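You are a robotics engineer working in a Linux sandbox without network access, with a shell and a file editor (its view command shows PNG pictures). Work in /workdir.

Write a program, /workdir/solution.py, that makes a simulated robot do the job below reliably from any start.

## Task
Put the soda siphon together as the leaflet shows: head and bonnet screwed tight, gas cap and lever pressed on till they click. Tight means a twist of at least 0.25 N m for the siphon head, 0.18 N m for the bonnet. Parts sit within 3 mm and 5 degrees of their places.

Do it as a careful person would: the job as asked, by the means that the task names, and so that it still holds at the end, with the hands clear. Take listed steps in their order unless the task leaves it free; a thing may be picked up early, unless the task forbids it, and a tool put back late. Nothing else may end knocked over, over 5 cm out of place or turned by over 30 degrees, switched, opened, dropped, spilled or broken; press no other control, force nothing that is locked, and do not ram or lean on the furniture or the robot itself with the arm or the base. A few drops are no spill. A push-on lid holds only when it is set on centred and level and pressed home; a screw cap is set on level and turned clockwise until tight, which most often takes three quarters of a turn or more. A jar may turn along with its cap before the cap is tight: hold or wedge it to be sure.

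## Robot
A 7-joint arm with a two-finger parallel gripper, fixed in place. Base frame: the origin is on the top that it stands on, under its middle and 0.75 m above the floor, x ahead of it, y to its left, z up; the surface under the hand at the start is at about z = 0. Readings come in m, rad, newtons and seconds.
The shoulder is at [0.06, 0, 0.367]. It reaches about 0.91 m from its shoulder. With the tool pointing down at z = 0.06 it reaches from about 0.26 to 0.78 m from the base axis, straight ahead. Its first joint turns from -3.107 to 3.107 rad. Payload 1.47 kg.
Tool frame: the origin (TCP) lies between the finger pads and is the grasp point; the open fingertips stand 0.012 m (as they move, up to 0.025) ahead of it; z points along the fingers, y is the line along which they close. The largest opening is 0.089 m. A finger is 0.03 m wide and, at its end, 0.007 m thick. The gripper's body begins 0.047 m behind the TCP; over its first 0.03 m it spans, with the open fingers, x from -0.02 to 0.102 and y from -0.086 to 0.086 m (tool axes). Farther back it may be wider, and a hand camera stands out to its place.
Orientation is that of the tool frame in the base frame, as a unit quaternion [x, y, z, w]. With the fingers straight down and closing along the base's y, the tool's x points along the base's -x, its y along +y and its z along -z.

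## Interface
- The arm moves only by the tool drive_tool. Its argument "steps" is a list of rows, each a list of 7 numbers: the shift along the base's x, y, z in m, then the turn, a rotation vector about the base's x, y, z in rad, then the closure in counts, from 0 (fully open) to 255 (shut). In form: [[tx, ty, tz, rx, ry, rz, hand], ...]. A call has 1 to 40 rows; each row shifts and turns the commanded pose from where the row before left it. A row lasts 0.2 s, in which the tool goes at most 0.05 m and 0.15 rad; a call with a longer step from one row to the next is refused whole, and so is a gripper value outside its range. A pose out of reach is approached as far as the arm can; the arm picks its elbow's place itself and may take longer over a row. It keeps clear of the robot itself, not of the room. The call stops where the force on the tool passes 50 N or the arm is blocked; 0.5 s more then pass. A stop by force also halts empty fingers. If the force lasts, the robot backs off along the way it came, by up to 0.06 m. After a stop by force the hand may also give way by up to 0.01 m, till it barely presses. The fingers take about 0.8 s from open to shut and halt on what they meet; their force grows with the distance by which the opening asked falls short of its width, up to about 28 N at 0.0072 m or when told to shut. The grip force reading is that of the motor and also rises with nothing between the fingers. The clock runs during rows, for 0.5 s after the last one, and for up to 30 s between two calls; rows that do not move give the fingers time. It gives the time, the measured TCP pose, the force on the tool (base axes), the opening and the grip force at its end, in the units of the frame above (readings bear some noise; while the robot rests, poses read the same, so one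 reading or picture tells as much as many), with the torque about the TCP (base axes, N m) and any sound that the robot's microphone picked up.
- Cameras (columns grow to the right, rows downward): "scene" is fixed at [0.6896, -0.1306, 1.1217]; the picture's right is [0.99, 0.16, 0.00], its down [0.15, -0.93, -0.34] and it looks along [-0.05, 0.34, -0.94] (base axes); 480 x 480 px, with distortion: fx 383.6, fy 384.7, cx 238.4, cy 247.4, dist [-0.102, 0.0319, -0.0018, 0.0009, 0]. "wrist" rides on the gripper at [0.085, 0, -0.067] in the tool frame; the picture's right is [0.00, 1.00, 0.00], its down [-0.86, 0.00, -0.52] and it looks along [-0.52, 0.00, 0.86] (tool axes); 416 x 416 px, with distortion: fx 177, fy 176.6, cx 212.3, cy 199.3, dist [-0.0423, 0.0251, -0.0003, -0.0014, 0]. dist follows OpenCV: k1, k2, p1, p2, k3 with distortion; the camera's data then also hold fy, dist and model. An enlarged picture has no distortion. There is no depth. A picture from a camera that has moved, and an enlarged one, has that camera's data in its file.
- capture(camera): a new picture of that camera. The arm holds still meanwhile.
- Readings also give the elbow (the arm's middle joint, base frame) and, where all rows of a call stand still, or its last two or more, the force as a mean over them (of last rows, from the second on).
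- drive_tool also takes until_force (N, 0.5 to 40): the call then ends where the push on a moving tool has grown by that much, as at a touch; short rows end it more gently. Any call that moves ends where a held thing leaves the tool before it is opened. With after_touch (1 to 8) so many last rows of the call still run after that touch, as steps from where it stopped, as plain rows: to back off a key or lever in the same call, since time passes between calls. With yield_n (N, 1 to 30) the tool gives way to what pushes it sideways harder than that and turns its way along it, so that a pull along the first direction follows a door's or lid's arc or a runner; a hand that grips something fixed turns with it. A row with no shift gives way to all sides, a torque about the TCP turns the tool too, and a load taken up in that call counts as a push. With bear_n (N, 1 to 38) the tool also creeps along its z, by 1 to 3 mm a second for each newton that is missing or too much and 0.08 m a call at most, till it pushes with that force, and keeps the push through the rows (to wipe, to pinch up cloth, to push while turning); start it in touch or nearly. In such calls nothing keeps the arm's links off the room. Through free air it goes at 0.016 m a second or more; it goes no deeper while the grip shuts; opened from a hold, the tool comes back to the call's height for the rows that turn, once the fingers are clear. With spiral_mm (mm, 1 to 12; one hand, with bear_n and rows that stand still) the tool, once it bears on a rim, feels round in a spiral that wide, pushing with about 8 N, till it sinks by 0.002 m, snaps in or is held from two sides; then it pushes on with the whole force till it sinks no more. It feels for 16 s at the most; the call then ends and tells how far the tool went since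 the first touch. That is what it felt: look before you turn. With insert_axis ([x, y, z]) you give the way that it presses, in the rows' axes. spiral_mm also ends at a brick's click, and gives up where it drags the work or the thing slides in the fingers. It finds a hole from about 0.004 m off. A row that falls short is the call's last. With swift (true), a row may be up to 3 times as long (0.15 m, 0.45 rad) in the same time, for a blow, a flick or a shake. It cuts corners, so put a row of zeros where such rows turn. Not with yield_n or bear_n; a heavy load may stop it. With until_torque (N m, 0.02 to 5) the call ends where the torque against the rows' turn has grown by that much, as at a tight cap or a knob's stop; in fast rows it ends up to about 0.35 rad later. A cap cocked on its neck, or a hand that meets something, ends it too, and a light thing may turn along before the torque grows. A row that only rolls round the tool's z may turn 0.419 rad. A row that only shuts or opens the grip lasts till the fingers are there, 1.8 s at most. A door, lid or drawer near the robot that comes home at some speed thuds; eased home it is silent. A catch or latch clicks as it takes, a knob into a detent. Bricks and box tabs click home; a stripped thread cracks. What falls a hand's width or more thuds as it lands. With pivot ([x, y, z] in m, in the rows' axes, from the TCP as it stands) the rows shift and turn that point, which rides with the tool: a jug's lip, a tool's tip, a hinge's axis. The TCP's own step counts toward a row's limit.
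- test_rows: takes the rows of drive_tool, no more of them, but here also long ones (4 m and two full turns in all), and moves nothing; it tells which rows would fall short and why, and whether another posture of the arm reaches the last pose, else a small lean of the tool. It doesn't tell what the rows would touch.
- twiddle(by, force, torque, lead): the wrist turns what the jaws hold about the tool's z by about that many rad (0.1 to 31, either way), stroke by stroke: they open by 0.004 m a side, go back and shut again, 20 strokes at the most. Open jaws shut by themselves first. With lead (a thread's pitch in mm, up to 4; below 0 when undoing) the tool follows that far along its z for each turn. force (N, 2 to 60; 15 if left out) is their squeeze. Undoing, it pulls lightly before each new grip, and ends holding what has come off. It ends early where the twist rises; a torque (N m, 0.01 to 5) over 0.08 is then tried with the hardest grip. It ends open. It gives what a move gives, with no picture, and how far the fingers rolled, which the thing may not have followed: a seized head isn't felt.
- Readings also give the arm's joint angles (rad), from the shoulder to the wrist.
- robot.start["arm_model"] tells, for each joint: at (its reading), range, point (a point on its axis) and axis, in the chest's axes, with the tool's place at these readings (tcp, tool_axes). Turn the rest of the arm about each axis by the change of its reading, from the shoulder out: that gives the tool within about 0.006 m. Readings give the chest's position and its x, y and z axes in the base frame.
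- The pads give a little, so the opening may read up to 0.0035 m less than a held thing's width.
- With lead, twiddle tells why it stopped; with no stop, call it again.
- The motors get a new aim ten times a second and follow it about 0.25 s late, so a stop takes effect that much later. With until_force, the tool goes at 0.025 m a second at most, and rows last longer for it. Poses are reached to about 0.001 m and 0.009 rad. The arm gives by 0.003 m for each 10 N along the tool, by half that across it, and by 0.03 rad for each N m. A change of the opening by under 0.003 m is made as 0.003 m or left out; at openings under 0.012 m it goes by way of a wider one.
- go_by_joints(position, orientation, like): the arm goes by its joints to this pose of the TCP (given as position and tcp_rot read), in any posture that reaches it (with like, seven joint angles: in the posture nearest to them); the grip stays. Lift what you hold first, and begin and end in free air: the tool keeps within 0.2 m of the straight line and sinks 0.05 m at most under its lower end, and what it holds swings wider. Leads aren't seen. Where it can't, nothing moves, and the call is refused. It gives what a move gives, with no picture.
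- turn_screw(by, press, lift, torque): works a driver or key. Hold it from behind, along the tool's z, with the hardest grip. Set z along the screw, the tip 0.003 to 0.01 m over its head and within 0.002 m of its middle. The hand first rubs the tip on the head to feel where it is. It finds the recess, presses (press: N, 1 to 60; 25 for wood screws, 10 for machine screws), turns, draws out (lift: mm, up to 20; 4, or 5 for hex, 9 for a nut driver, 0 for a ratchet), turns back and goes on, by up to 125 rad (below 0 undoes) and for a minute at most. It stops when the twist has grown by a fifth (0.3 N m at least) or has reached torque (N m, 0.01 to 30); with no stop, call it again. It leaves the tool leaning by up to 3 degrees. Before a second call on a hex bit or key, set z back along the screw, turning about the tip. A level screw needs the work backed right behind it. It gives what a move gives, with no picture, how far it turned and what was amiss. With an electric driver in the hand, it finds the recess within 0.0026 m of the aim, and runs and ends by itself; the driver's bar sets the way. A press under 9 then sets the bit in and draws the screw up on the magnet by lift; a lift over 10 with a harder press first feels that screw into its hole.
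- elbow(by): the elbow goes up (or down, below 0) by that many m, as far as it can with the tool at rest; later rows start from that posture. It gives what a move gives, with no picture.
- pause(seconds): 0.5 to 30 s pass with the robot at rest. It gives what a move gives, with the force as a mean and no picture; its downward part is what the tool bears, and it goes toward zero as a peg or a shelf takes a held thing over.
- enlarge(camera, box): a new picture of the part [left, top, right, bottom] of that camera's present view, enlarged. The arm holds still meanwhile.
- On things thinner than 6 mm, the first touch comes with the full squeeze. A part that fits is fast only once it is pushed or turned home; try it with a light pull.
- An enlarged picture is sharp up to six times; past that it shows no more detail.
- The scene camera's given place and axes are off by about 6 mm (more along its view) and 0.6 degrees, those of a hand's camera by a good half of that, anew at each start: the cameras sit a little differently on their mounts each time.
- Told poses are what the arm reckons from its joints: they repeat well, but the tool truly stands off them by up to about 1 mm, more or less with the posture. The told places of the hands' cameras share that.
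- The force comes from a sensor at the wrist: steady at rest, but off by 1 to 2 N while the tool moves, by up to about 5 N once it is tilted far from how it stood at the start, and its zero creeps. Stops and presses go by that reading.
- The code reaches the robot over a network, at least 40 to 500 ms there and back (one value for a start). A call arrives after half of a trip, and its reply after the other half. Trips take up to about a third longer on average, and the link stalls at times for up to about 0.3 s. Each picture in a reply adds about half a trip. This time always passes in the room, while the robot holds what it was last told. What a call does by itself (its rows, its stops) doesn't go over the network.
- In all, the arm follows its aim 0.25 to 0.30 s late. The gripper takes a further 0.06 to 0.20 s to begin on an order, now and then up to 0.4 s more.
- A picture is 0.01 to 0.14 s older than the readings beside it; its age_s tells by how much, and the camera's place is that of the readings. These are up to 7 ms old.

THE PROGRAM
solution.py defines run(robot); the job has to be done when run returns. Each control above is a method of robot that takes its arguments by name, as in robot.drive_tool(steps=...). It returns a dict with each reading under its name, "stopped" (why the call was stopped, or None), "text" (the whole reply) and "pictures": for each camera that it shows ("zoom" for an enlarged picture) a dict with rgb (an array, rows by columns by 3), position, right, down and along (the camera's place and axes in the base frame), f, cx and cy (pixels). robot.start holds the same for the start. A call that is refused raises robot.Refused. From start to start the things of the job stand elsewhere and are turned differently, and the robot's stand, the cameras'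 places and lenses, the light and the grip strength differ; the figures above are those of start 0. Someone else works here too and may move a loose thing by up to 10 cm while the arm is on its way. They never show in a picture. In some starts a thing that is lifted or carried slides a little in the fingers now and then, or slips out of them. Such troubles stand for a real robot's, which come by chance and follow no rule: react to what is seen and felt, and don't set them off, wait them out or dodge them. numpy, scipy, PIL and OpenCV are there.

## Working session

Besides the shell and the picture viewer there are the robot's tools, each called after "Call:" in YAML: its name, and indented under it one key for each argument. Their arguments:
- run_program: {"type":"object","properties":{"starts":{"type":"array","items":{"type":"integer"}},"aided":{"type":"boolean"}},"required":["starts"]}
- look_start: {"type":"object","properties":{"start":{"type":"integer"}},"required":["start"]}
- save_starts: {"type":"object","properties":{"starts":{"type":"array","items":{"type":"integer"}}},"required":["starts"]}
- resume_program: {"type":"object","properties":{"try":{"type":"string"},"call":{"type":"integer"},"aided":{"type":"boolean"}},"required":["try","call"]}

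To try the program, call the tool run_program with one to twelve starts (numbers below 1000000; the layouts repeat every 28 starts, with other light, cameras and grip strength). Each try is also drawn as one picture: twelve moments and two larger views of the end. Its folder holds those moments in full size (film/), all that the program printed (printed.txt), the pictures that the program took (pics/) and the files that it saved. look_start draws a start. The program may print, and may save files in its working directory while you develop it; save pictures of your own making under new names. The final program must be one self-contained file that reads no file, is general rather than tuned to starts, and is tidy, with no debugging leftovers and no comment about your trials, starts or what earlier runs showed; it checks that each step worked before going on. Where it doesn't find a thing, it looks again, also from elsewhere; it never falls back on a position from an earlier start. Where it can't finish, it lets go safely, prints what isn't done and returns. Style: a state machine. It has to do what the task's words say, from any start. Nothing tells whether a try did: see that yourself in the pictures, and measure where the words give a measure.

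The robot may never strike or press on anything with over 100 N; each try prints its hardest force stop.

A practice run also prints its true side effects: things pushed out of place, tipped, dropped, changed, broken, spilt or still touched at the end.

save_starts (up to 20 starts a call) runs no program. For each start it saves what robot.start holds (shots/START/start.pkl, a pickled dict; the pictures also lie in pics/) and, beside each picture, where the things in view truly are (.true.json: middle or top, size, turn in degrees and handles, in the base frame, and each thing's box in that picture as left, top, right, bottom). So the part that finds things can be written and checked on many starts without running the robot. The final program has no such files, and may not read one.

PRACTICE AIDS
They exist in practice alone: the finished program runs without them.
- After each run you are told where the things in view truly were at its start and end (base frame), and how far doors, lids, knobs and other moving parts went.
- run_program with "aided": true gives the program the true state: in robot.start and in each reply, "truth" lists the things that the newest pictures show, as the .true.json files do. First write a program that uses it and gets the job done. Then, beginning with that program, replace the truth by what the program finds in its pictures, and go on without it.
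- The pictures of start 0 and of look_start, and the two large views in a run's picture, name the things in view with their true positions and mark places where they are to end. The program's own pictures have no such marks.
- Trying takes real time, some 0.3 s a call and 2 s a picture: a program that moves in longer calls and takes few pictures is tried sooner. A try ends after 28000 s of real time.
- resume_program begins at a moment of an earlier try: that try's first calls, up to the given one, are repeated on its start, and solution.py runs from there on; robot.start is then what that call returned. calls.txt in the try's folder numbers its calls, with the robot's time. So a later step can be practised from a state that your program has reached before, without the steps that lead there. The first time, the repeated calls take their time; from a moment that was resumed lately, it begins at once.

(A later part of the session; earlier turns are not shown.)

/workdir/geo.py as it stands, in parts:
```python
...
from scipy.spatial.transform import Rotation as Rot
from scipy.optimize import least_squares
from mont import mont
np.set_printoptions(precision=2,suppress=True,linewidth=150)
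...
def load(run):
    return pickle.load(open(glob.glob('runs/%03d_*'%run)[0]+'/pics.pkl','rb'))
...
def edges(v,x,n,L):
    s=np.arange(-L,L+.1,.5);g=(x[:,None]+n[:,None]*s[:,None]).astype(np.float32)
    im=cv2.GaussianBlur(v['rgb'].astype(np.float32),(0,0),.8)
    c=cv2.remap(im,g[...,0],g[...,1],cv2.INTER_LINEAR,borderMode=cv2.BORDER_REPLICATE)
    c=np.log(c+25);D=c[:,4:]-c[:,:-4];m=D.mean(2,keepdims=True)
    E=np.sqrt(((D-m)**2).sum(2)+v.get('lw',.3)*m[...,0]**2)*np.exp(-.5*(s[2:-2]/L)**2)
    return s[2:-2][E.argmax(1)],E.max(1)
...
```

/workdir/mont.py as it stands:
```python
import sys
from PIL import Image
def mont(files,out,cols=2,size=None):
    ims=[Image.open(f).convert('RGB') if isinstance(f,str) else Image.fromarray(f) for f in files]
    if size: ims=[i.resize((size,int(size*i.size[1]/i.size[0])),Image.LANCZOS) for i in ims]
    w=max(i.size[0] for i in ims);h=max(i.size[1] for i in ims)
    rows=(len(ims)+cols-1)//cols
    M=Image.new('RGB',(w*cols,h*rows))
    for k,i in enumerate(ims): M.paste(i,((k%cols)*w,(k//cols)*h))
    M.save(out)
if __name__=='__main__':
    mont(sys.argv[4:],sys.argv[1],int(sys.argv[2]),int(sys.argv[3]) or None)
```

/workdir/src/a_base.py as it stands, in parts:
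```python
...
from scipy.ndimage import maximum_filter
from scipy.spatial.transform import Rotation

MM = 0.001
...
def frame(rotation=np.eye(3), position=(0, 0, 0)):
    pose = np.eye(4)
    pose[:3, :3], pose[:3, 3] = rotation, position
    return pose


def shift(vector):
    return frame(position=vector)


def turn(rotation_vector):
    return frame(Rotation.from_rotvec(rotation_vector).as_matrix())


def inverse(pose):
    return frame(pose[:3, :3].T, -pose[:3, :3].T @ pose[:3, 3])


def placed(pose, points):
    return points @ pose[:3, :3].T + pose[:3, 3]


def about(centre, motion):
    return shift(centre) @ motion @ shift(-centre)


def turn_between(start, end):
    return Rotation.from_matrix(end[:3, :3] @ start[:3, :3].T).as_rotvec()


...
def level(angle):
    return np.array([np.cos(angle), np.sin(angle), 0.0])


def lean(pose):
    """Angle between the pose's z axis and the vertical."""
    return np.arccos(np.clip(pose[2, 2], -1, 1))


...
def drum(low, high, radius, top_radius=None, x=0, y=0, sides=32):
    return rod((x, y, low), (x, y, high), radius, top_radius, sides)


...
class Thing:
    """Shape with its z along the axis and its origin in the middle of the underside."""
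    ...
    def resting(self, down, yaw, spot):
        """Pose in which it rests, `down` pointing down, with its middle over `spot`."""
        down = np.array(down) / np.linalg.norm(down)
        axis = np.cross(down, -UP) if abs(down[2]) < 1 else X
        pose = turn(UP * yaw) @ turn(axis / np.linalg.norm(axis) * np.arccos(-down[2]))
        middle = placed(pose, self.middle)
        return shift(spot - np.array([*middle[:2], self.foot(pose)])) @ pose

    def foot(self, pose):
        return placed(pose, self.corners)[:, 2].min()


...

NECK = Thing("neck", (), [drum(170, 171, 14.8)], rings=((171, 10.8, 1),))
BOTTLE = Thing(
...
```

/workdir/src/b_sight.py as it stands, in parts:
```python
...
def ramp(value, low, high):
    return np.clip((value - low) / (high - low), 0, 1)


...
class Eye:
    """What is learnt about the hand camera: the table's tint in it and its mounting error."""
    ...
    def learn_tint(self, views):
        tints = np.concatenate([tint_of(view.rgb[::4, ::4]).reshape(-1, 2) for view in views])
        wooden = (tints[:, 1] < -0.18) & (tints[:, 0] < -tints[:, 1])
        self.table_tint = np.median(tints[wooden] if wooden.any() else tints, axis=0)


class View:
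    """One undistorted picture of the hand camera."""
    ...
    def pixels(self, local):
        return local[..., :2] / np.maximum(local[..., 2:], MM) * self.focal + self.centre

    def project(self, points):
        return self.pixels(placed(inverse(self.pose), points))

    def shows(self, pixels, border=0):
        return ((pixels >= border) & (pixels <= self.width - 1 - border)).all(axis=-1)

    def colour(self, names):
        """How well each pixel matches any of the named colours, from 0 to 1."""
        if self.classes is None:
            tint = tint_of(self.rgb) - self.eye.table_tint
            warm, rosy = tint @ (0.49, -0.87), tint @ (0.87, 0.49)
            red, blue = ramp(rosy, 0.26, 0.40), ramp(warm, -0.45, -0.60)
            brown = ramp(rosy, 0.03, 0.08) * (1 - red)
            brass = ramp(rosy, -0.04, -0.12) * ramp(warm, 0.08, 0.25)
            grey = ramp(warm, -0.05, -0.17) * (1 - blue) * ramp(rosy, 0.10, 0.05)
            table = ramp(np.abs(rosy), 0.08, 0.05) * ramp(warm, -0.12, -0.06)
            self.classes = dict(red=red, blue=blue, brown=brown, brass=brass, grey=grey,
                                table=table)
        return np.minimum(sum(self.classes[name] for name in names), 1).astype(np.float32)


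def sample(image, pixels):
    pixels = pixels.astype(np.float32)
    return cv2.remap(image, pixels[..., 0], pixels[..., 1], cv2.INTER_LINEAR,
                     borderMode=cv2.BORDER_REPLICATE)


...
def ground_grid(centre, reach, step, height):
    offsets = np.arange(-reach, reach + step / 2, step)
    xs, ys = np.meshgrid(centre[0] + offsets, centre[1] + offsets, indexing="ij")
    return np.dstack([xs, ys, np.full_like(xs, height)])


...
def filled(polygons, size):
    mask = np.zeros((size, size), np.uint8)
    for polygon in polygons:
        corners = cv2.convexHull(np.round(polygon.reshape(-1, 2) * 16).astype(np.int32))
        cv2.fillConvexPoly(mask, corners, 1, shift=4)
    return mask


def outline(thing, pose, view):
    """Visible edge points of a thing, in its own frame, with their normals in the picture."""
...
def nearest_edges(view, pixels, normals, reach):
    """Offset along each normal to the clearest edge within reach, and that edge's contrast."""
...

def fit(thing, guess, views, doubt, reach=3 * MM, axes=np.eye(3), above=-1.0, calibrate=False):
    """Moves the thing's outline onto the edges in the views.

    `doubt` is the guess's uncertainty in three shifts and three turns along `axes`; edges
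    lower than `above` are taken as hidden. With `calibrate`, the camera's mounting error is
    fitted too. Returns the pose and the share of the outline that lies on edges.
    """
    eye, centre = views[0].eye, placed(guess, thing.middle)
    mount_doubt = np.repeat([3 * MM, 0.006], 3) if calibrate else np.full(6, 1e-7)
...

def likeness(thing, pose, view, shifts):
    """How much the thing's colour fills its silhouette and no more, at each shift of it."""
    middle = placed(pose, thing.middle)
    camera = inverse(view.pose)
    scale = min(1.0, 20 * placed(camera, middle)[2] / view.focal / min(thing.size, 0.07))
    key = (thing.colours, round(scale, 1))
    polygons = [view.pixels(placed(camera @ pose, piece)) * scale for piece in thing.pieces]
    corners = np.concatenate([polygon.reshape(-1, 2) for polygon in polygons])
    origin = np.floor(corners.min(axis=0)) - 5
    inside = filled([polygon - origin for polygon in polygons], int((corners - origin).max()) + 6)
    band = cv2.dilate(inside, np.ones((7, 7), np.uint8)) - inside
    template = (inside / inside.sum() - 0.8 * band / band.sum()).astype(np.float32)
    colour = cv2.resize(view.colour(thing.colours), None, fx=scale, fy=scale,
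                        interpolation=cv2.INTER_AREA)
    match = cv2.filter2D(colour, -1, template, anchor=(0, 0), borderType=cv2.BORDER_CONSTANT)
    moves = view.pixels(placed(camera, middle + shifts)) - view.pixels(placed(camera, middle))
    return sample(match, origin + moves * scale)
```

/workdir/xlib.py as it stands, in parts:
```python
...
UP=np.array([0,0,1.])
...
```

```bash
cd /workdir && python3 - <<'E'
s=open('src/b_sight.py').read()
s=s[:s.index('def likeness')]+'''def guesses(thing, views, spot, radius):
    """Resting poses near `spot`, with how well the thing's colour fills their silhouettes."""
    cell = min(thing.size / 12, 3 * MM)
    shifts = ground_grid((0, 0), radius, cell, 0)
    poses = [thing.resting(down, yaw, spot) for down in thing.rests
             for yaw in ([0] if thing.round and abs(down[2]) == 1
                         else np.arange(24) * np.pi / 12)]
    half = int(1.5 * (thing.size + radius) / cell) + 6
    scores = np.zeros((len(poses), *shifts.shape[:2]))
    for view in views:
        scale = placed(inverse(view.pose), spot)[2] / view.focal / cell
        origin = view.project(spot) * scale - half
        colour = cv2.GaussianBlur(view.colour(thing.colours), (0, 0), 0.5 / scale)
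        window = cv2.warpAffine(colour, np.c_[np.eye(2) * scale, -origin], (2 * half, 2 * half))
        moves = (view.project(spot + shifts) - view.project(spot)) * scale
        camera = inverse(view.pose)
        for score, pose in zip(scores, poses):
            polygons = [view.pixels(placed(camera @ pose, piece)).reshape(-1, 2) * scale - origin
                        for piece in thing.pieces]
            corner = np.floor(np.concatenate(polygons).min(axis=0)) - 4
            size = int((np.concatenate(polygons) - corner).max()) + 5
            inside = filled([polygon - corner for polygon in polygons], size)
            band = cv2.dilate(inside, np.ones((7, 7), np.uint8)) - inside
            match = cv2.filter2D(window, -1, inside / inside.sum() - 0.8 * band / band.sum(),
                                 anchor=(0, 0), borderType=cv2.BORDER_CONSTANT)
            score += sample(match, corner + moves) / len(views)
    found = [(score.max(), shift(shifts.reshape(-1, 3)[score.argmax()]) @ pose)
             for score, pose in zip(scores, poses)]
    return sorted(found, key=lambda guess: -guess[0])


def recognise(thing, views, spot, radius):
    """The thing's pose near `spot`, on a surface of that height, and a score from 0 to 1."""
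    views = [view for view in views if view.shows(view.project(spot), 12)]
    best, tried = (None, 0.0), []
    for likeness, guess in guesses(thing, views, spot, radius) if views else ():
        if likeness < 0.15 or len(tried) == 4:
            break
        if any(np.linalg.norm(turn_between(guess, other)) < 0.6 for other in tried):
            continue
        tried.append(guess)
        tilt = 0.01 if lean(guess) < 0.01 else 0.06
        pose, support = fit(thing, guess, views, (5 * MM, 5 * MM, 2 * MM, tilt, tilt, 0.2),
                            reach=max(2 * MM, min(thing.size / 8, 6 * MM)))
        if np.sqrt(likeness) * support > best[1]:
            best = pose, np.sqrt(likeness) * support
    return best
'''
open('src/b_sight.py','w').write(s)
E
cat > off.py <<'E'
import pickle,glob,numpy as np,cv2,time,sys
for f in sorted(glob.glob('src/[a-y]_*.py')): exec(compile(open(f).read(),f,'exec'))
from mont import mont
np.set_printoptions(precision=1,suppress=True,linewidth=170)
def data(s):
    f=glob.glob(f'runs/018_start{s}/pics.pkl') or glob.glob(f'runs/017_start{s}/pics.pkl')
    return pickle.load(open(f[0],'rb'))
def truepose(part,t):
    c=np.array(t['centre']); yaw=np.radians(t['yaw']+90)
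    if part is HEAD and t['tilt']>45:
        ax=level(np.radians(t['yaw']-90)); Xd=-np.cross(UP,ax)*np.cos(.19)+UP*np.sin(.19)
        R=np.array([Xd,np.cross(ax,Xd),ax]).T; return frame(R,c-R@[-.01,0,.027]+[0,0,0])
    R=turn(UP*yaw)
    if t['tilt']>45: R=R@turn(Y*np.radians(-t['tilt']))
    off={'siphon head':[-.01,0,.027],'soda lever':[.018,0,.0205]}.get(part.name,[0,0,part.middle[2]])
    return frame(R[:3,:3],c-R[:3,:3]@off)
def draw(view,items,crop=None):
    im=np.clip(view.rgb,0,255).astype(np.uint8).copy()
    for thing,pose in items:
        if pose is None: continue
        p,n=outline(thing,pose,view)
        for u in view.project(placed(pose,p)): cv2.circle(im,tuple(np.round(u*16).astype(int)),10,(0,255,0),-1,cv2.LINE_AA,4)
    return im
E
cat > t1.py <<'E'
from off import *
for s in range(20):
    P=data(s); eye=Eye(); T=P[-1]['truth']
    V=lambda tag:[View(p,eye) for p in P if p['tag']==tag]
    eye.learn_tint(V('over'))
    B=np.array([*T['siphon bottle']['centre'][:2],0]); N=V('neck'); t0=time.time()
    pose,sup=fit(NECK,shift(B+[.002,-.002,0]),N[:4],(.005,.005,.002,1e-4,1e-4,1e-4),reach=.008,calibrate=True)
    pose,sup=fit(NECK,shift([*pose[:2,3],0]),N,(.005,.005,.0003,1e-4,1e-4,1e-4),reach=.005,calibrate=True)
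    o=f"{s} neck {(pose[:3,3]-B)*1000} {sup:.2f} mount {eye.mount_error*1000} |"
    for part in PARTS[1:]:
        if part.name not in T: continue
        tp=truepose(part,T[part.name]); c=placed(tp,part.middle); spot=np.array([c[0]+.003,c[1]-.003,round(part.foot(tp),3) if part is not HEAD else 0])
        pose,sc=recognise(part,V(part.name),spot,.012)
        if pose is None: o+=f" {part.name[-4:]} NONE"; continue
        d=(placed(pose,part.middle)-c)*1000
        o+=f" {part.name[-4:]} {sc:.2f} {np.hypot(*d[:2]):.1f}/{d[2]:.1f}"+(f" A{np.degrees(np.arccos(min(1,pose[:3,2]@tp[:3,2]))):.0f}" if pose[:3,2]@tp[:3,2]<.998 else '')
    print(o,f'{time.time()-t0:.1f}s')
E
python3 t1.py
```

```text
0 neck [2.8 0.4 0. ] 0.43 mount [  2.6  -6.2 -36.3 -26.4   3.   -3.1] | seal 0.60 1.0/0.8 head 0.37 0.6/4.4 A6 ring 0.58 0.7/2.1  pin 0.69 1.1/1.8 nnet 0.29 9.3/2.0  cap 0.77 3.3/3.3 ever 0.38 10.9/4.6 1.3s
1 neck [-0.2  0.1  0. ] 0.47 mount [ -0.7  -7.  -21.3 -42.3   2.5   1.9] | seal 0.52 1.1/3.8 head 0.40 0.8/4.9 A4 ring 0.43 3.7/3.4  pin 0.57 0.9/1.6 nnet 0.53 0.5/2.6  cap 0.41 1.1/5.8 A89 ever 0.46 0.5/6.3 1.4s
2 neck [ 0.3 -0.4  0. ] 0.44 mount [  1.1  -8.  -30.1 -43.4  -2.   -1.1] | seal 0.50 0.9/2.0 head 0.27 1.2/2.5 ring 0.44 0.5/2.7  pin 0.60 2.6/2.5 nnet 0.47 5.4/1.8  cap 0.40 0.4/3.9 A87 ever 0.50 7.6/11.3 1.3s
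3 neck [ 0.4  0.2 -0. ] 0.58 mount [ -1.2  -4.1 -23.8 -33.9   1.    0.8] | seal 0.61 1.0/2.5 head 0.51 4.1/2.9 A4 ring 0.48 1.1/2.3  pin 0.58 0.8/1.2 nnet 0.59 0.8/1.2  cap 0.75 0.5/3.4 ever 0.39 4.6/4.1 1.6s
4 neck [-0.1 -0.1 -0. ] 0.49 mount [  2.1  -5.9 -28.3 -37.6  -1.7  -2.3] | seal 0.50 0.2/2.4 head 0.42 1.3/4.2 A4 ring 0.45 2.2/3.6  pin 0.57 0.4/1.4 nnet 0.52 1.0/0.8  cap 0.71 0.2/4.7 ever 0.23 0.7/5.5 1.8s
5 neck [ 0.6  1.8 -0. ] 0.45 mount [ -2.8  -4.1 -33.  -38.   -0.5   0.5] | seal 0.50 2.1/1.1 head 0.39 3.3/4.0 A6 ring 0.54 2.5/3.5  pin 0.57 2.7/2.9 nnet 0.53 2.2/1.0  cap 0.42 2.5/3.5 A88 ever 0.39 9.6/6.8 1.7s
6 neck [1.1 0.4 0. ] 0.40 mount [ -0.7  -8.  -32.9 -53.7  -2.3  -2.3] | seal 0.42 5.2/2.1 head 0.34 1.5/4.4 A6 ring 0.40 0.9/3.5  pin 0.55 0.6/2.5 nnet 0.27 11.4/3.5  cap 0.45 4.4/5.1 A175 ever 0.38 2.1/4.8 1.6s
7 neck [ 0.3 -0.3  0. ] 0.42 mount [  1.1 -11.1 -34.9 -50.9   4.1   2.5] | seal 0.50 1.2/2.5 head 0.41 5.9/4.3 ring 0.47 0.9/4.2  pin 0.58 1.1/1.4 nnet 0.51 1.0/1.0  cap 0.48 12.3/3.1 A86 ever 0.39 0.1/6.4 1.6s
8 neck [-0.3  0.2 -0. ] 0.33 mount [  1.   -1.6 -33.8 -45.8   0.4  -1. ] | seal 0.56 1.1/-1.9 head 0.37 4.8/3.5 A9 ring 0.56 0.3/1.7  pin 0.46 0.7/1.7 nnet 0.50 1.2/-1.5  cap 0.55 0.4/3.6 ever 0.36 2.4/1.9 1.6s
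9 neck [ 0.5 -0.4  0. ] 0.43 mount [  1.7 -10.3 -29.2 -45.1  -4.   -2.7] | seal 0.48 8.6/4.1 head 0.42 0.2/5.6 A4 ring 0.55 2.2/2.4  pin 0.56 0.5/1.8 nnet 0.34 8.2/7.3  cap 0.40 0.9/4.9 A89 ever 0.36 6.4/3.5 1.6s
10 neck [ 1.1 -0.7  0. ] 0.46 mount [  2.   -6.5 -22.5 -39.7  -1.   -1.6] | seal 0.56 1.5/2.6 head 0.36 2.9/3.7 ring 0.51 1.3/3.0  pin 0.60 1.4/2.6 nnet 0.51 6.7/1.7  cap 0.74 1.9/5.1 ever 0.37 0.9/3.9 1.8s
11 neck [0.3 0.9 0. ] 0.45 mount [ -0.6  -7.1 -26.3 -38.    1.4   0.3] | seal 0.49 9.4/3.5 head 0.35 1.1/3.7 ring 0.52 0.6/-0.8 A176  pin 0.59 0.7/0.8 nnet 0.47 1.8/1.4  cap 0.74 1.3/3.9 ever 0.49 2.7/5.6 1.8s
12 neck [-0.9 -0.  -0. ] 0.40 mount [  0.1  -7.7 -37.9 -40.1  -3.8  -2.4] | seal 0.49 1.9/2.2 head 0.39 2.6/6.2 A4 ring 0.42 1.2/2.1  pin 0.62 1.6/2.8 nnet 0.51 1.4/0.5  cap 0.45 1.4/4.0 A83 ever 0.16 1.8/-4.2 A109 1.8s
13 neck [-0.3 -0.4 -0. ] 0.59 mount [  0.6  -7.5 -23.1 -35.7  -2.2  -1.9] | seal 0.53 1.1/2.8 head 0.41 8.4/2.3 ring 0.47 0.7/2.0  pin 0.69 0.7/2.1 nnet 0.55 0.1/2.0  cap 0.67 0.9/2.8 ever 0.36 0.5/6.0 1.8s
14 neck [ 0.4 -0.3  0. ] 0.45 mount [ -1.4  -3.8 -26.5 -44.3  -2.4  -1. ] | seal 0.52 0.9/1.4 head 0.32 0.4/4.5 A4 ring 0.46 0.5/3.4  pin 0.72 0.4/2.9 nnet 0.49 0.7/1.0  cap 0.40 0.4/4.8 A174 ever 0.25 1.3/6.8 1.7s
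15 neck [ 0.2  0.1 -0. ] 0.44 mount [ -1.2  -5.8 -30.  -48.    0.7   0.7] | seal 0.50 0.2/2.4 head 0.35 6.8/5.3 ring 0.38 1.0/0.9  pin 0.56 1.1/2.6 nnet 0.55 4.6/3.0  cap 0.33 5.7/4.9 A88 ever 0.40 1.2/4.6 1.8s
16 neck [ 0.4 -0.2  0.1] 0.33 mount [ -4.4  -7.1 -21.1 -46.8  -3.4  -0.4] | seal 0.50 0.9/2.2 head 0.33 9.5/5.3 A5 ring 0.43 0.2/3.3  pin 0.55 0.4/2.9 nnet 0.54 1.0/1.1  cap 0.45 0.8/3.9 A83 ever 0.44 4.9/5.7 1.7s
17 neck [ 0.9 -0.8 -0. ] 0.60 mount [  1.5  -9.9 -15.2 -37.7   0.5  -0.1] | seal 0.50 0.8/2.0 head 0.47 1.1/5.6 A5 ring 0.52 3.9/1.6  pin 0.61 0.8/1.4 nnet 0.51 1.0/-0.0  cap 0.70 0.9/3.1 ever 0.39 5.8/3.2 1.9s
18 neck [0.  0.3 0. ] 0.44 mount [  1.5  -6.4 -20.3 -42.8  -3.5  -3.3] | seal 0.40 8.7/1.4 head 0.34 6.3/4.6 A5 ring 0.51 0.2/3.2  pin 0.62 4.4/4.3 nnet 0.48 0.7/1.5  cap 0.42 0.7/4.5 A88 ever 0.45 0.6/5.2 1.8s
19 neck [-0.5 -0.2  0. ] 0.49 mount [  1.9  -7.5 -25.4 -34.3   5.7  -3.3] | seal 0.58 2.2/2.1 head 0.40 5.0/3.7 A7 ring 0.45 1.4/2.0  pin 0.68 1.4/2.6 nnet 0.47 3.2/2.6  cap 0.61 2.7/3.6 ever 0.42 0.6/4.3 1.8s
```

```bash
cd /workdir && cat > t2.py <<'E'
from off import *
ims=[]
for s in (3,8):
    P=data(s); eye=Eye(); T=P[-1]['truth']
    V=lambda tag:[View(p,eye) for p in P if p['tag']==tag]
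    B=np.array([*T['siphon bottle']['centre'][:2],0]); N=V('neck')
    ims+=[draw(v,[(NECK,shift(B))]) for v in N[2:]]
    pose,sup=fit(NECK,shift(B),N,(.005,.005,.0003,1e-4,1e-4,1e-4),reach=.005,calibrate=True)
    print(eye.mount_error*1000)
    ims+=[draw(v,[(NECK,pose)]) for v in N[2:]]
mont(ims,'v/a.png',6,300)
E
python3 t2.py
```

```text
[ -0.5  -3.6 -20.7 -30.3  -0.6  -0.6]
[  0.1  -1.4 -22.7 -26.4   0.9   0.7]
```

View /workdir/v/a.png

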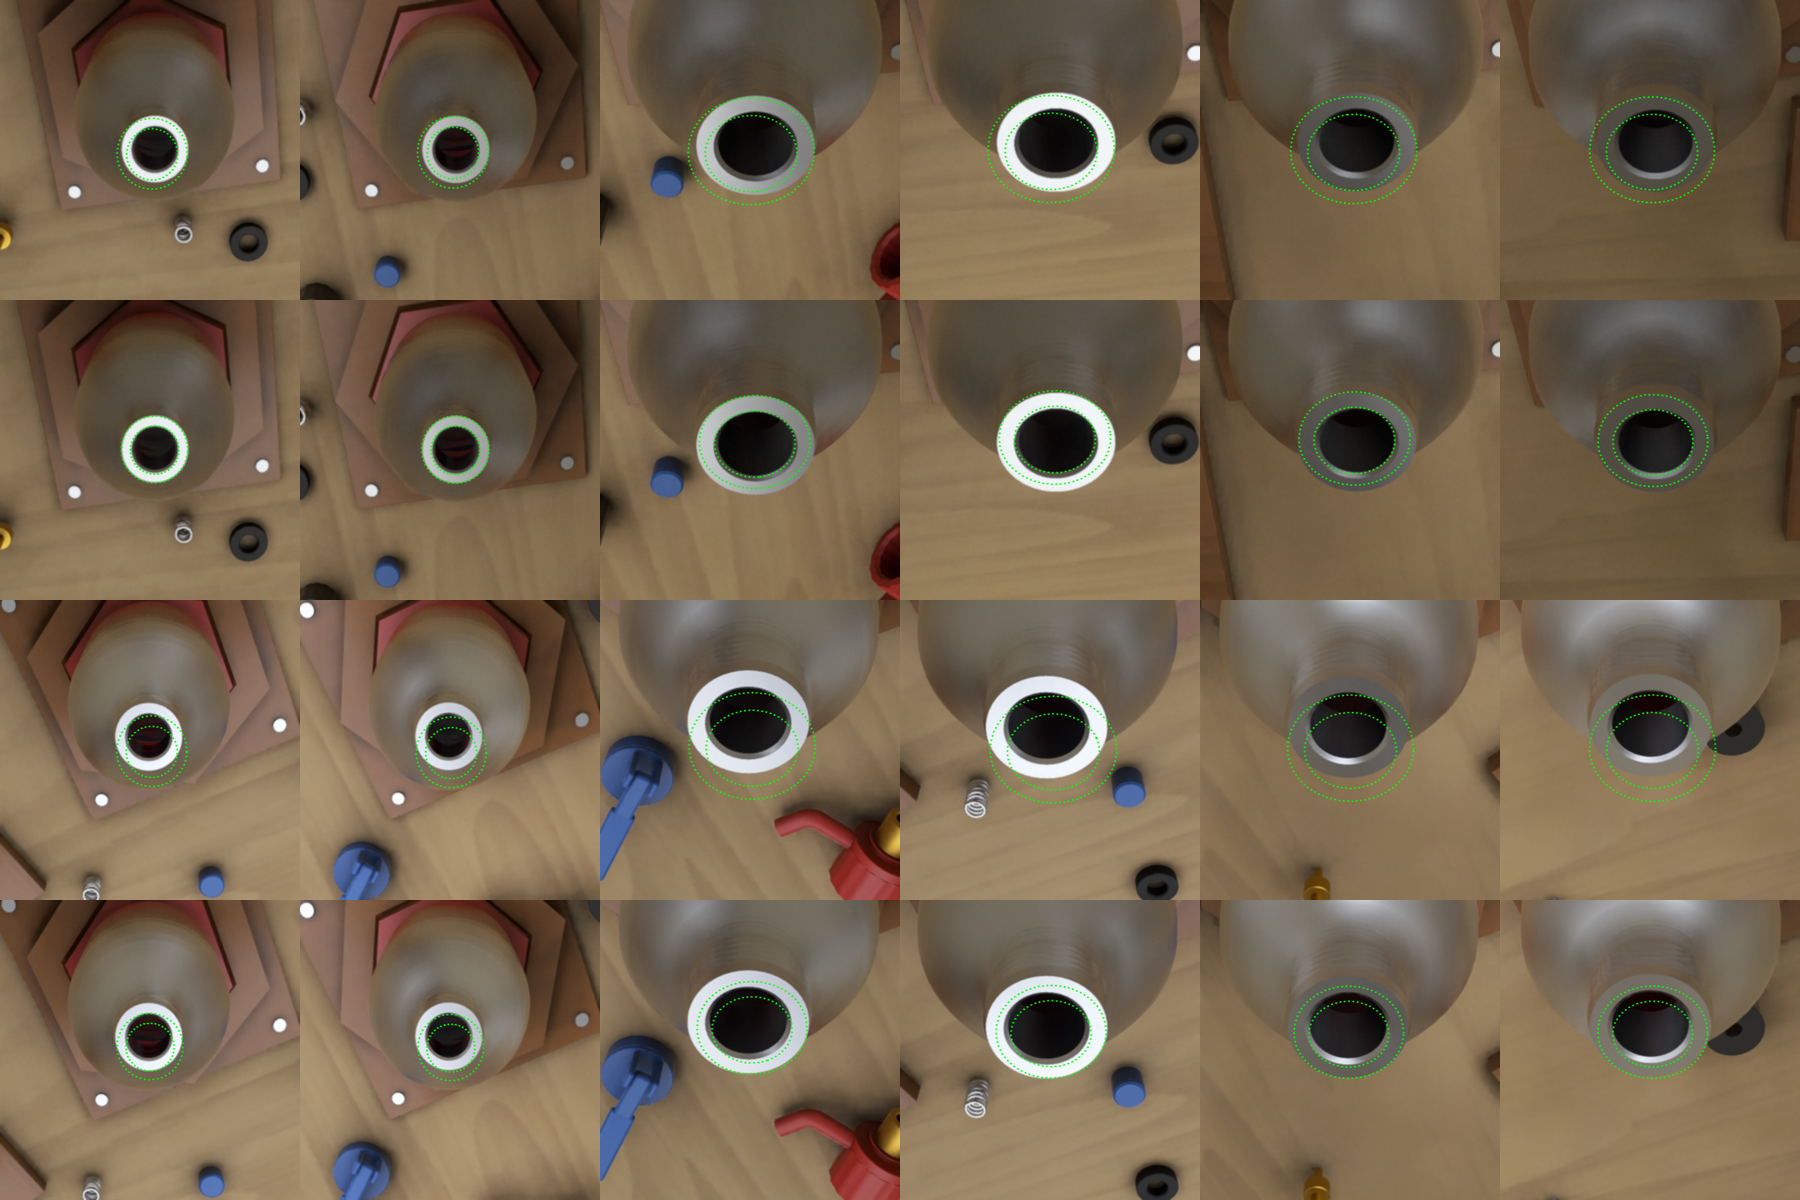

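```bash
cd /workdir && python3 - <<'E'
s=open('src/b_sight.py').read()
a=s.index('def fit(thing'); b=s.index('def guesses')
s=s[:a]+'''def fit(thing, guess, views, doubt, reach=2 * MM, axes=np.eye(3), above=-1.0):
    """Moves the thing's outline onto the edges in the views.

    `doubt` is the guess's uncertainty in three shifts and three turns along `axes`; edges
    lower than `above` are taken as hidden. Returns the pose and the share of the outline
    that lies on edges.
    """
    centre, prior = placed(guess, thing.middle), 1 / np.square(doubt)
    change, pose, support = np.zeros(6), guess, 0.0
    for search in reach * np.array([1, 1, 0.7, 0.5, 0.3, 0.1, 0.1]):
        rows, misses, weights, matched = [], [], [], []
        for view in views:
            points, normals = outline(thing, pose, view)
            points = placed(pose, points)
            points, normals = points[points[:, 2] > above], normals[points[:, 2] > above]
            if len(points) < 8:
                continue
            local = placed(inverse(view.pose), points)
            pixel_size = local[:, 2].mean() / view.focal
            noise = np.hypot(0.3 * MM, 0.6 * pixel_size)
            offsets, contrast = nearest_edges(view, view.pixels(local), normals,
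                                              max(search, 2.5 * noise) / pixel_size)
            miss = offsets * pixel_size
            pull = np.c_[normals, -(normals * local[:, :2]).sum(axis=1) / local[:, 2]]
            pull = pull @ view.pose[:3, :3].T
            rows.append(np.c_[pull @ axes, np.cross(points - centre, pull) @ axes])
            misses.append(miss)
            trust = ramp(contrast, 0.015, 0.06) / (1 + (miss / max(search / 2, noise)) ** 2)
            weights.append(trust * 25 / len(points) / noise ** 2)
            matched.append(np.mean((np.abs(miss) < 1.5 * noise) * ramp(contrast, 0.015, 0.04)))
        if not rows:
            return guess, 0.0
        rows, misses, weights = map(np.concatenate, (rows, misses, weights))
        change += np.linalg.solve(rows.T @ (rows * weights[:, None]) + np.diag(prior),
                                  rows.T @ (weights * misses) - prior * change)
        pose = shift(axes @ change[:3]) @ about(centre, turn(axes @ change[3:])) @ guess
        support = np.mean(matched)
    return pose, support


'''+s[b:]+'''

def calibrate(eye, views, spot):
    """Finds the bottle's bore in each view and, from how they agree, the camera's mounting.

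    Returns the middle of the bore, or None if the views do not agree on one.
    """
    sightings = []
    for view in views:
        likeness, guess = guesses(BORE, [view], spot, 0.02)[0]
        if likeness > 0.4:
            pose, _ = fit(BORE, guess, [view], (3 * MM, 3 * MM, 1e-5, 1e-5, 1e-5, 1e-5), MM)
            sightings.append((view, view.project(pose[:3, 3])))
    if len(sightings) < 0.7 * len(views):
        return None

    def misses(unknowns):
        eye.mount_error = unknowns[:6] * np.repeat([2.5 * MM, 0.005], 3)
        bore = spot + unknowns[6:] * (0.02, 0.02, 0.5 * MM)
        off = [(view.project(bore) - pixel) * np.linalg.norm(view.told[:3, 3] - bore) / view.focal
               for view, pixel in sightings]
        return np.r_[np.ravel(off) / (0.2 * MM), unknowns]

    solution = least_squares(misses, np.zeros(9), loss="soft_l1", f_scale=2).x
    agreed = np.median(np.abs(misses(solution)[:-9])) < 3
    return spot + solution[6:] * (0.02, 0.02, 0) if agreed else None
'''
s=s.replace("""            self.classes = dict(red=red, blue=blue, brown=brown, brass=brass, grey=grey,
                                table=table)""","""            shade = self.rgb.mean(axis=2)
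            self.classes = dict(red=red, blue=blue, brown=brown, brass=brass, grey=grey,
                                table=table, black=ramp(shade / np.median(shade), 0.55, 0.35))""")
open('src/b_sight.py','w').write(s)
s=open('src/a_base.py').read()
s=s.replace('''NECK = Thing("neck", (), [drum(170, 171, 14.8)], rings=((171, 10.8, 1),))''','''BORE = Thing("bore", ("black",), [drum(0, 0.01, 9.2)])''')
s=s.replace("from scipy.spatial","from scipy.optimize import least_squares\nfrom scipy.spatial")
open('src/a_base.py','w').write(s)
s=open('t1.py').read()
a=s.index("    pose,sup=fit(NECK"); b=s.index("    for part in")
s=s[:a]+"""    bore=calibrate(eye,N,B+[.004,-.003,.170])
    o=f"{s} neck {(bore-B)[:2]*1000} mount {eye.mount_error*1000} |"
"""+s[b:]
open('t1.py','w').write(s)
E
python3 t1.py
```

```text
0 neck [ 0.2 -0.8] mount [ 1.8 -2.4 -9.8  1.2  4.8 -3.4] | seal 0.71 0.8/1.5 head 0.80 2.2/0.8 ring 0.71 0.8/2.4  pin 0.74 0.9/2.8 nnet 0.36 2.0/0.5 A90  cap 0.85 1.0/1.5 ever 0.69 1.9/2.9 2.1s
1 neck [-0.2  0.1] mount [-0.8 -0.6  3.5 -7.   2.9  2.3] | seal 0.70 0.9/3.2 head 0.73 1.2/2.6 ring 0.66 0.7/3.0  pin 0.73 0.6/2.7 nnet 0.75 0.5/3.0  cap 0.83 1.0/2.8 ever 0.80 0.5/3.9 2.2s
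2 neck [ 0.2 -0.4] mount [ 0.9  0.2  0.2  0.2 -1.3 -1. ] | seal 0.79 0.8/0.7 head 0.72 0.8/0.7 ring 0.67 0.7/1.0  pin 0.74 0.4/2.5 nnet 0.71 0.3/1.1  cap 0.86 0.6/1.4 ever 0.72 1.2/2.0 2.1s
3 neck [0.4 0.3] mount [-1.1  2.1 -0.5 -0.4  0.3  0.5] | seal 0.73 0.9/1.5 head 0.79 1.0/1.2 ring 0.65 0.7/1.9  pin 0.74 0.7/1.9 nnet 0.74 0.9/0.9  cap 0.82 0.5/1.2 ever 0.71 1.1/2.4 2.0s
4 neck [-0.1 -0.1] mount [ 1.9  1.5 -1.2  1.8 -1.5 -1.6] | seal 0.75 0.1/1.1 head 0.75 1.5/1.0 ring 0.67 0.7/1.8  pin 0.70 0.3/1.0 nnet 0.67 0.9/1.1  cap 0.84 0.2/1.2 ever 0.79 0.7/1.8 1.9s
5 neck [0.8 1.5] mount [-2.3  3.  -2.8  2.4 -1.5 -0.4] | seal 0.73 2.0/0.5 head 0.73 3.0/1.4 ring 0.72 2.3/2.2  pin 0.76 2.5/3.0 nnet 0.71 2.2/0.8  cap 0.84 1.9/0.4 ever 0.72 1.3/4.4 2.0s
6 neck [0.4 0.1] mount [-1.1  0.7 -0.1 -7.  -0.  -3.9] | seal 0.78 0.7/0.4 head 0.74 1.8/1.0 ring 0.57 0.5/1.6  pin 0.77 0.6/1.8 nnet 0.38 2.1/1.7 A91  cap 0.84 0.7/1.2 ever 0.76 0.2/2.3 1.9s
7 neck [ 0.5 -0.2] mount [ 0.6 -0.7 -0.4  0.5  5.4  2.9] | seal 0.73 1.0/0.3 head 0.70 1.3/1.4 ring 0.72 0.8/2.3  pin 0.76 1.1/1.1 nnet 0.70 0.8/0.3  cap 0.83 1.3/1.9 ever 0.78 0.1/1.8 2.0s
8 neck [-0.4  0. ] mount [ 0.8  5.2  0.7 -4.3  0.6 -0. ] | seal 0.81 0.9/2.1 head 0.75 2.2/2.6 ring 0.65 0.6/2.8  pin 0.77 0.5/3.5 nnet 0.63 1.1/2.5  cap 0.85 0.4/2.6 ever 0.83 0.6/3.1 2.1s
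9 neck [ 0.3 -0.3] mount [ 1.4 -1.4  0.6 -0.4 -3.3 -2.5] | seal 0.66 1.3/1.1 head 0.72 1.2/0.9 ring 0.68 0.2/1.7  pin 0.79 0.5/2.5 nnet 0.67 2.0/-0.2  cap 0.80 0.8/1.1 ever 0.71 1.9/2.1 2.2s
10 neck [ 1.  -0.7] mount [ 1.7 -0.4  2.2 -5.7 -0.3 -0.8] | seal 0.72 1.4/2.3 head 0.69 2.2/2.5 ring 0.63 1.2/2.6  pin 0.76 1.4/3.0 nnet 0.67 2.0/1.8  cap 0.83 1.2/3.2 ever 0.82 1.7/3.1 2.0s
11 neck [0.2 0.7] mount [-0.8  0.  -0.5 -0.8  2.4  1.4] | seal 0.71 1.2/0.6 head 0.72 1.4/1.7 ring 0.49 0.1/-1.6 A179  pin 0.74 0.8/1.6 nnet 0.72 1.4/0.8  cap 0.85 1.2/1.6 ever 0.79 1.1/2.6 2.0s
12 neck [-0.9 -0.2] mount [ 0.7  1.4 -4.4  7.2 -4.7 -3.3] | seal 0.73 1.8/1.1 head 0.69 1.7/1.6 ring 0.67 1.4/1.0  pin 0.79 1.5/2.8 nnet 0.63 1.4/0.4  cap 0.85 1.1/1.2 ever 0.69 1.8/2.1 1.8s
13 neck [-0.3 -0.3] mount [ 0.4 -0.8  0.5 -0.8 -1.7 -1.2] | seal 0.78 1.0/1.9 head 0.71 0.9/1.4 ring 0.62 0.7/1.8  pin 0.77 0.8/2.7 nnet 0.72 0.2/2.0  cap 0.84 0.8/0.7 ever 0.77 0.5/3.7 1.9s
14 neck [ 0.3 -0.2] mount [-1.2  2.9  1.3 -5.8 -2.7 -1.1] | seal 0.81 0.9/0.8 head 0.73 0.8/1.4 ring 0.66 0.5/2.0  pin 0.73 0.6/1.3 nnet 0.74 0.6/0.6  cap 0.86 0.3/0.9 ever 0.78 0.5/2.9 1.9s
15 neck [0.3 0. ] mount [-1.3  2.5  0.8 -3.3  1.1  1.1] | seal 0.71 0.2/0.5 head 0.71 2.5/1.8 ring 0.66 0.7/1.6  pin 0.76 1.0/2.7 nnet 0.73 1.0/1.2  cap 0.84 2.0/1.7 ever 0.73 1.0/2.3 2.0s
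16 neck [ 0.4 -0. ] mount [ -4.   -0.8   5.2 -10.2  -3.3  -0.8] | seal 0.79 0.9/2.2 head 0.74 0.6/3.6 ring 0.61 0.1/2.8  pin 0.79 0.5/2.7 nnet 0.82 1.0/1.8  cap 0.86 0.7/2.3 ever 0.85 0.6/3.7 1.9s
17 neck [ 0.8 -0.7] mount [ 1.3 -3.9  5.3 -7.1  1.   0.3] | seal 0.76 0.9/2.8 head 0.78 1.4/2.5 ring 0.73 1.6/2.2  pin 0.78 0.8/2.4 nnet 0.71 1.0/1.7  cap 0.85 0.9/1.6 ever 0.81 1.6/2.6 1.5s
18 neck [0.1 0.3] mount [ 1.5 -0.3  3.9 -8.9 -3.7 -2.9] | seal 0.64 0.5/2.2 head 0.71 1.0/2.4 ring 0.66 0.2/3.2  pin 0.78 0.5/3.1 nnet 0.71 0.5/1.7  cap 0.84 0.8/2.0 ever 0.80 0.5/3.3 1.8s
19 neck [-1.  -0.4] mount [ 2.  -1.4 -3.  -2.5  5.  -1. ] | seal 0.80 2.0/1.8 head 0.77 3.0/1.5 ring 0.64 1.5/1.5  pin 0.78 1.5/2.9 nnet 0.76 1.7/1.5  cap 0.51 1.7/1.1 A179 ever 0.79 1.6/2.8 1.8s
```

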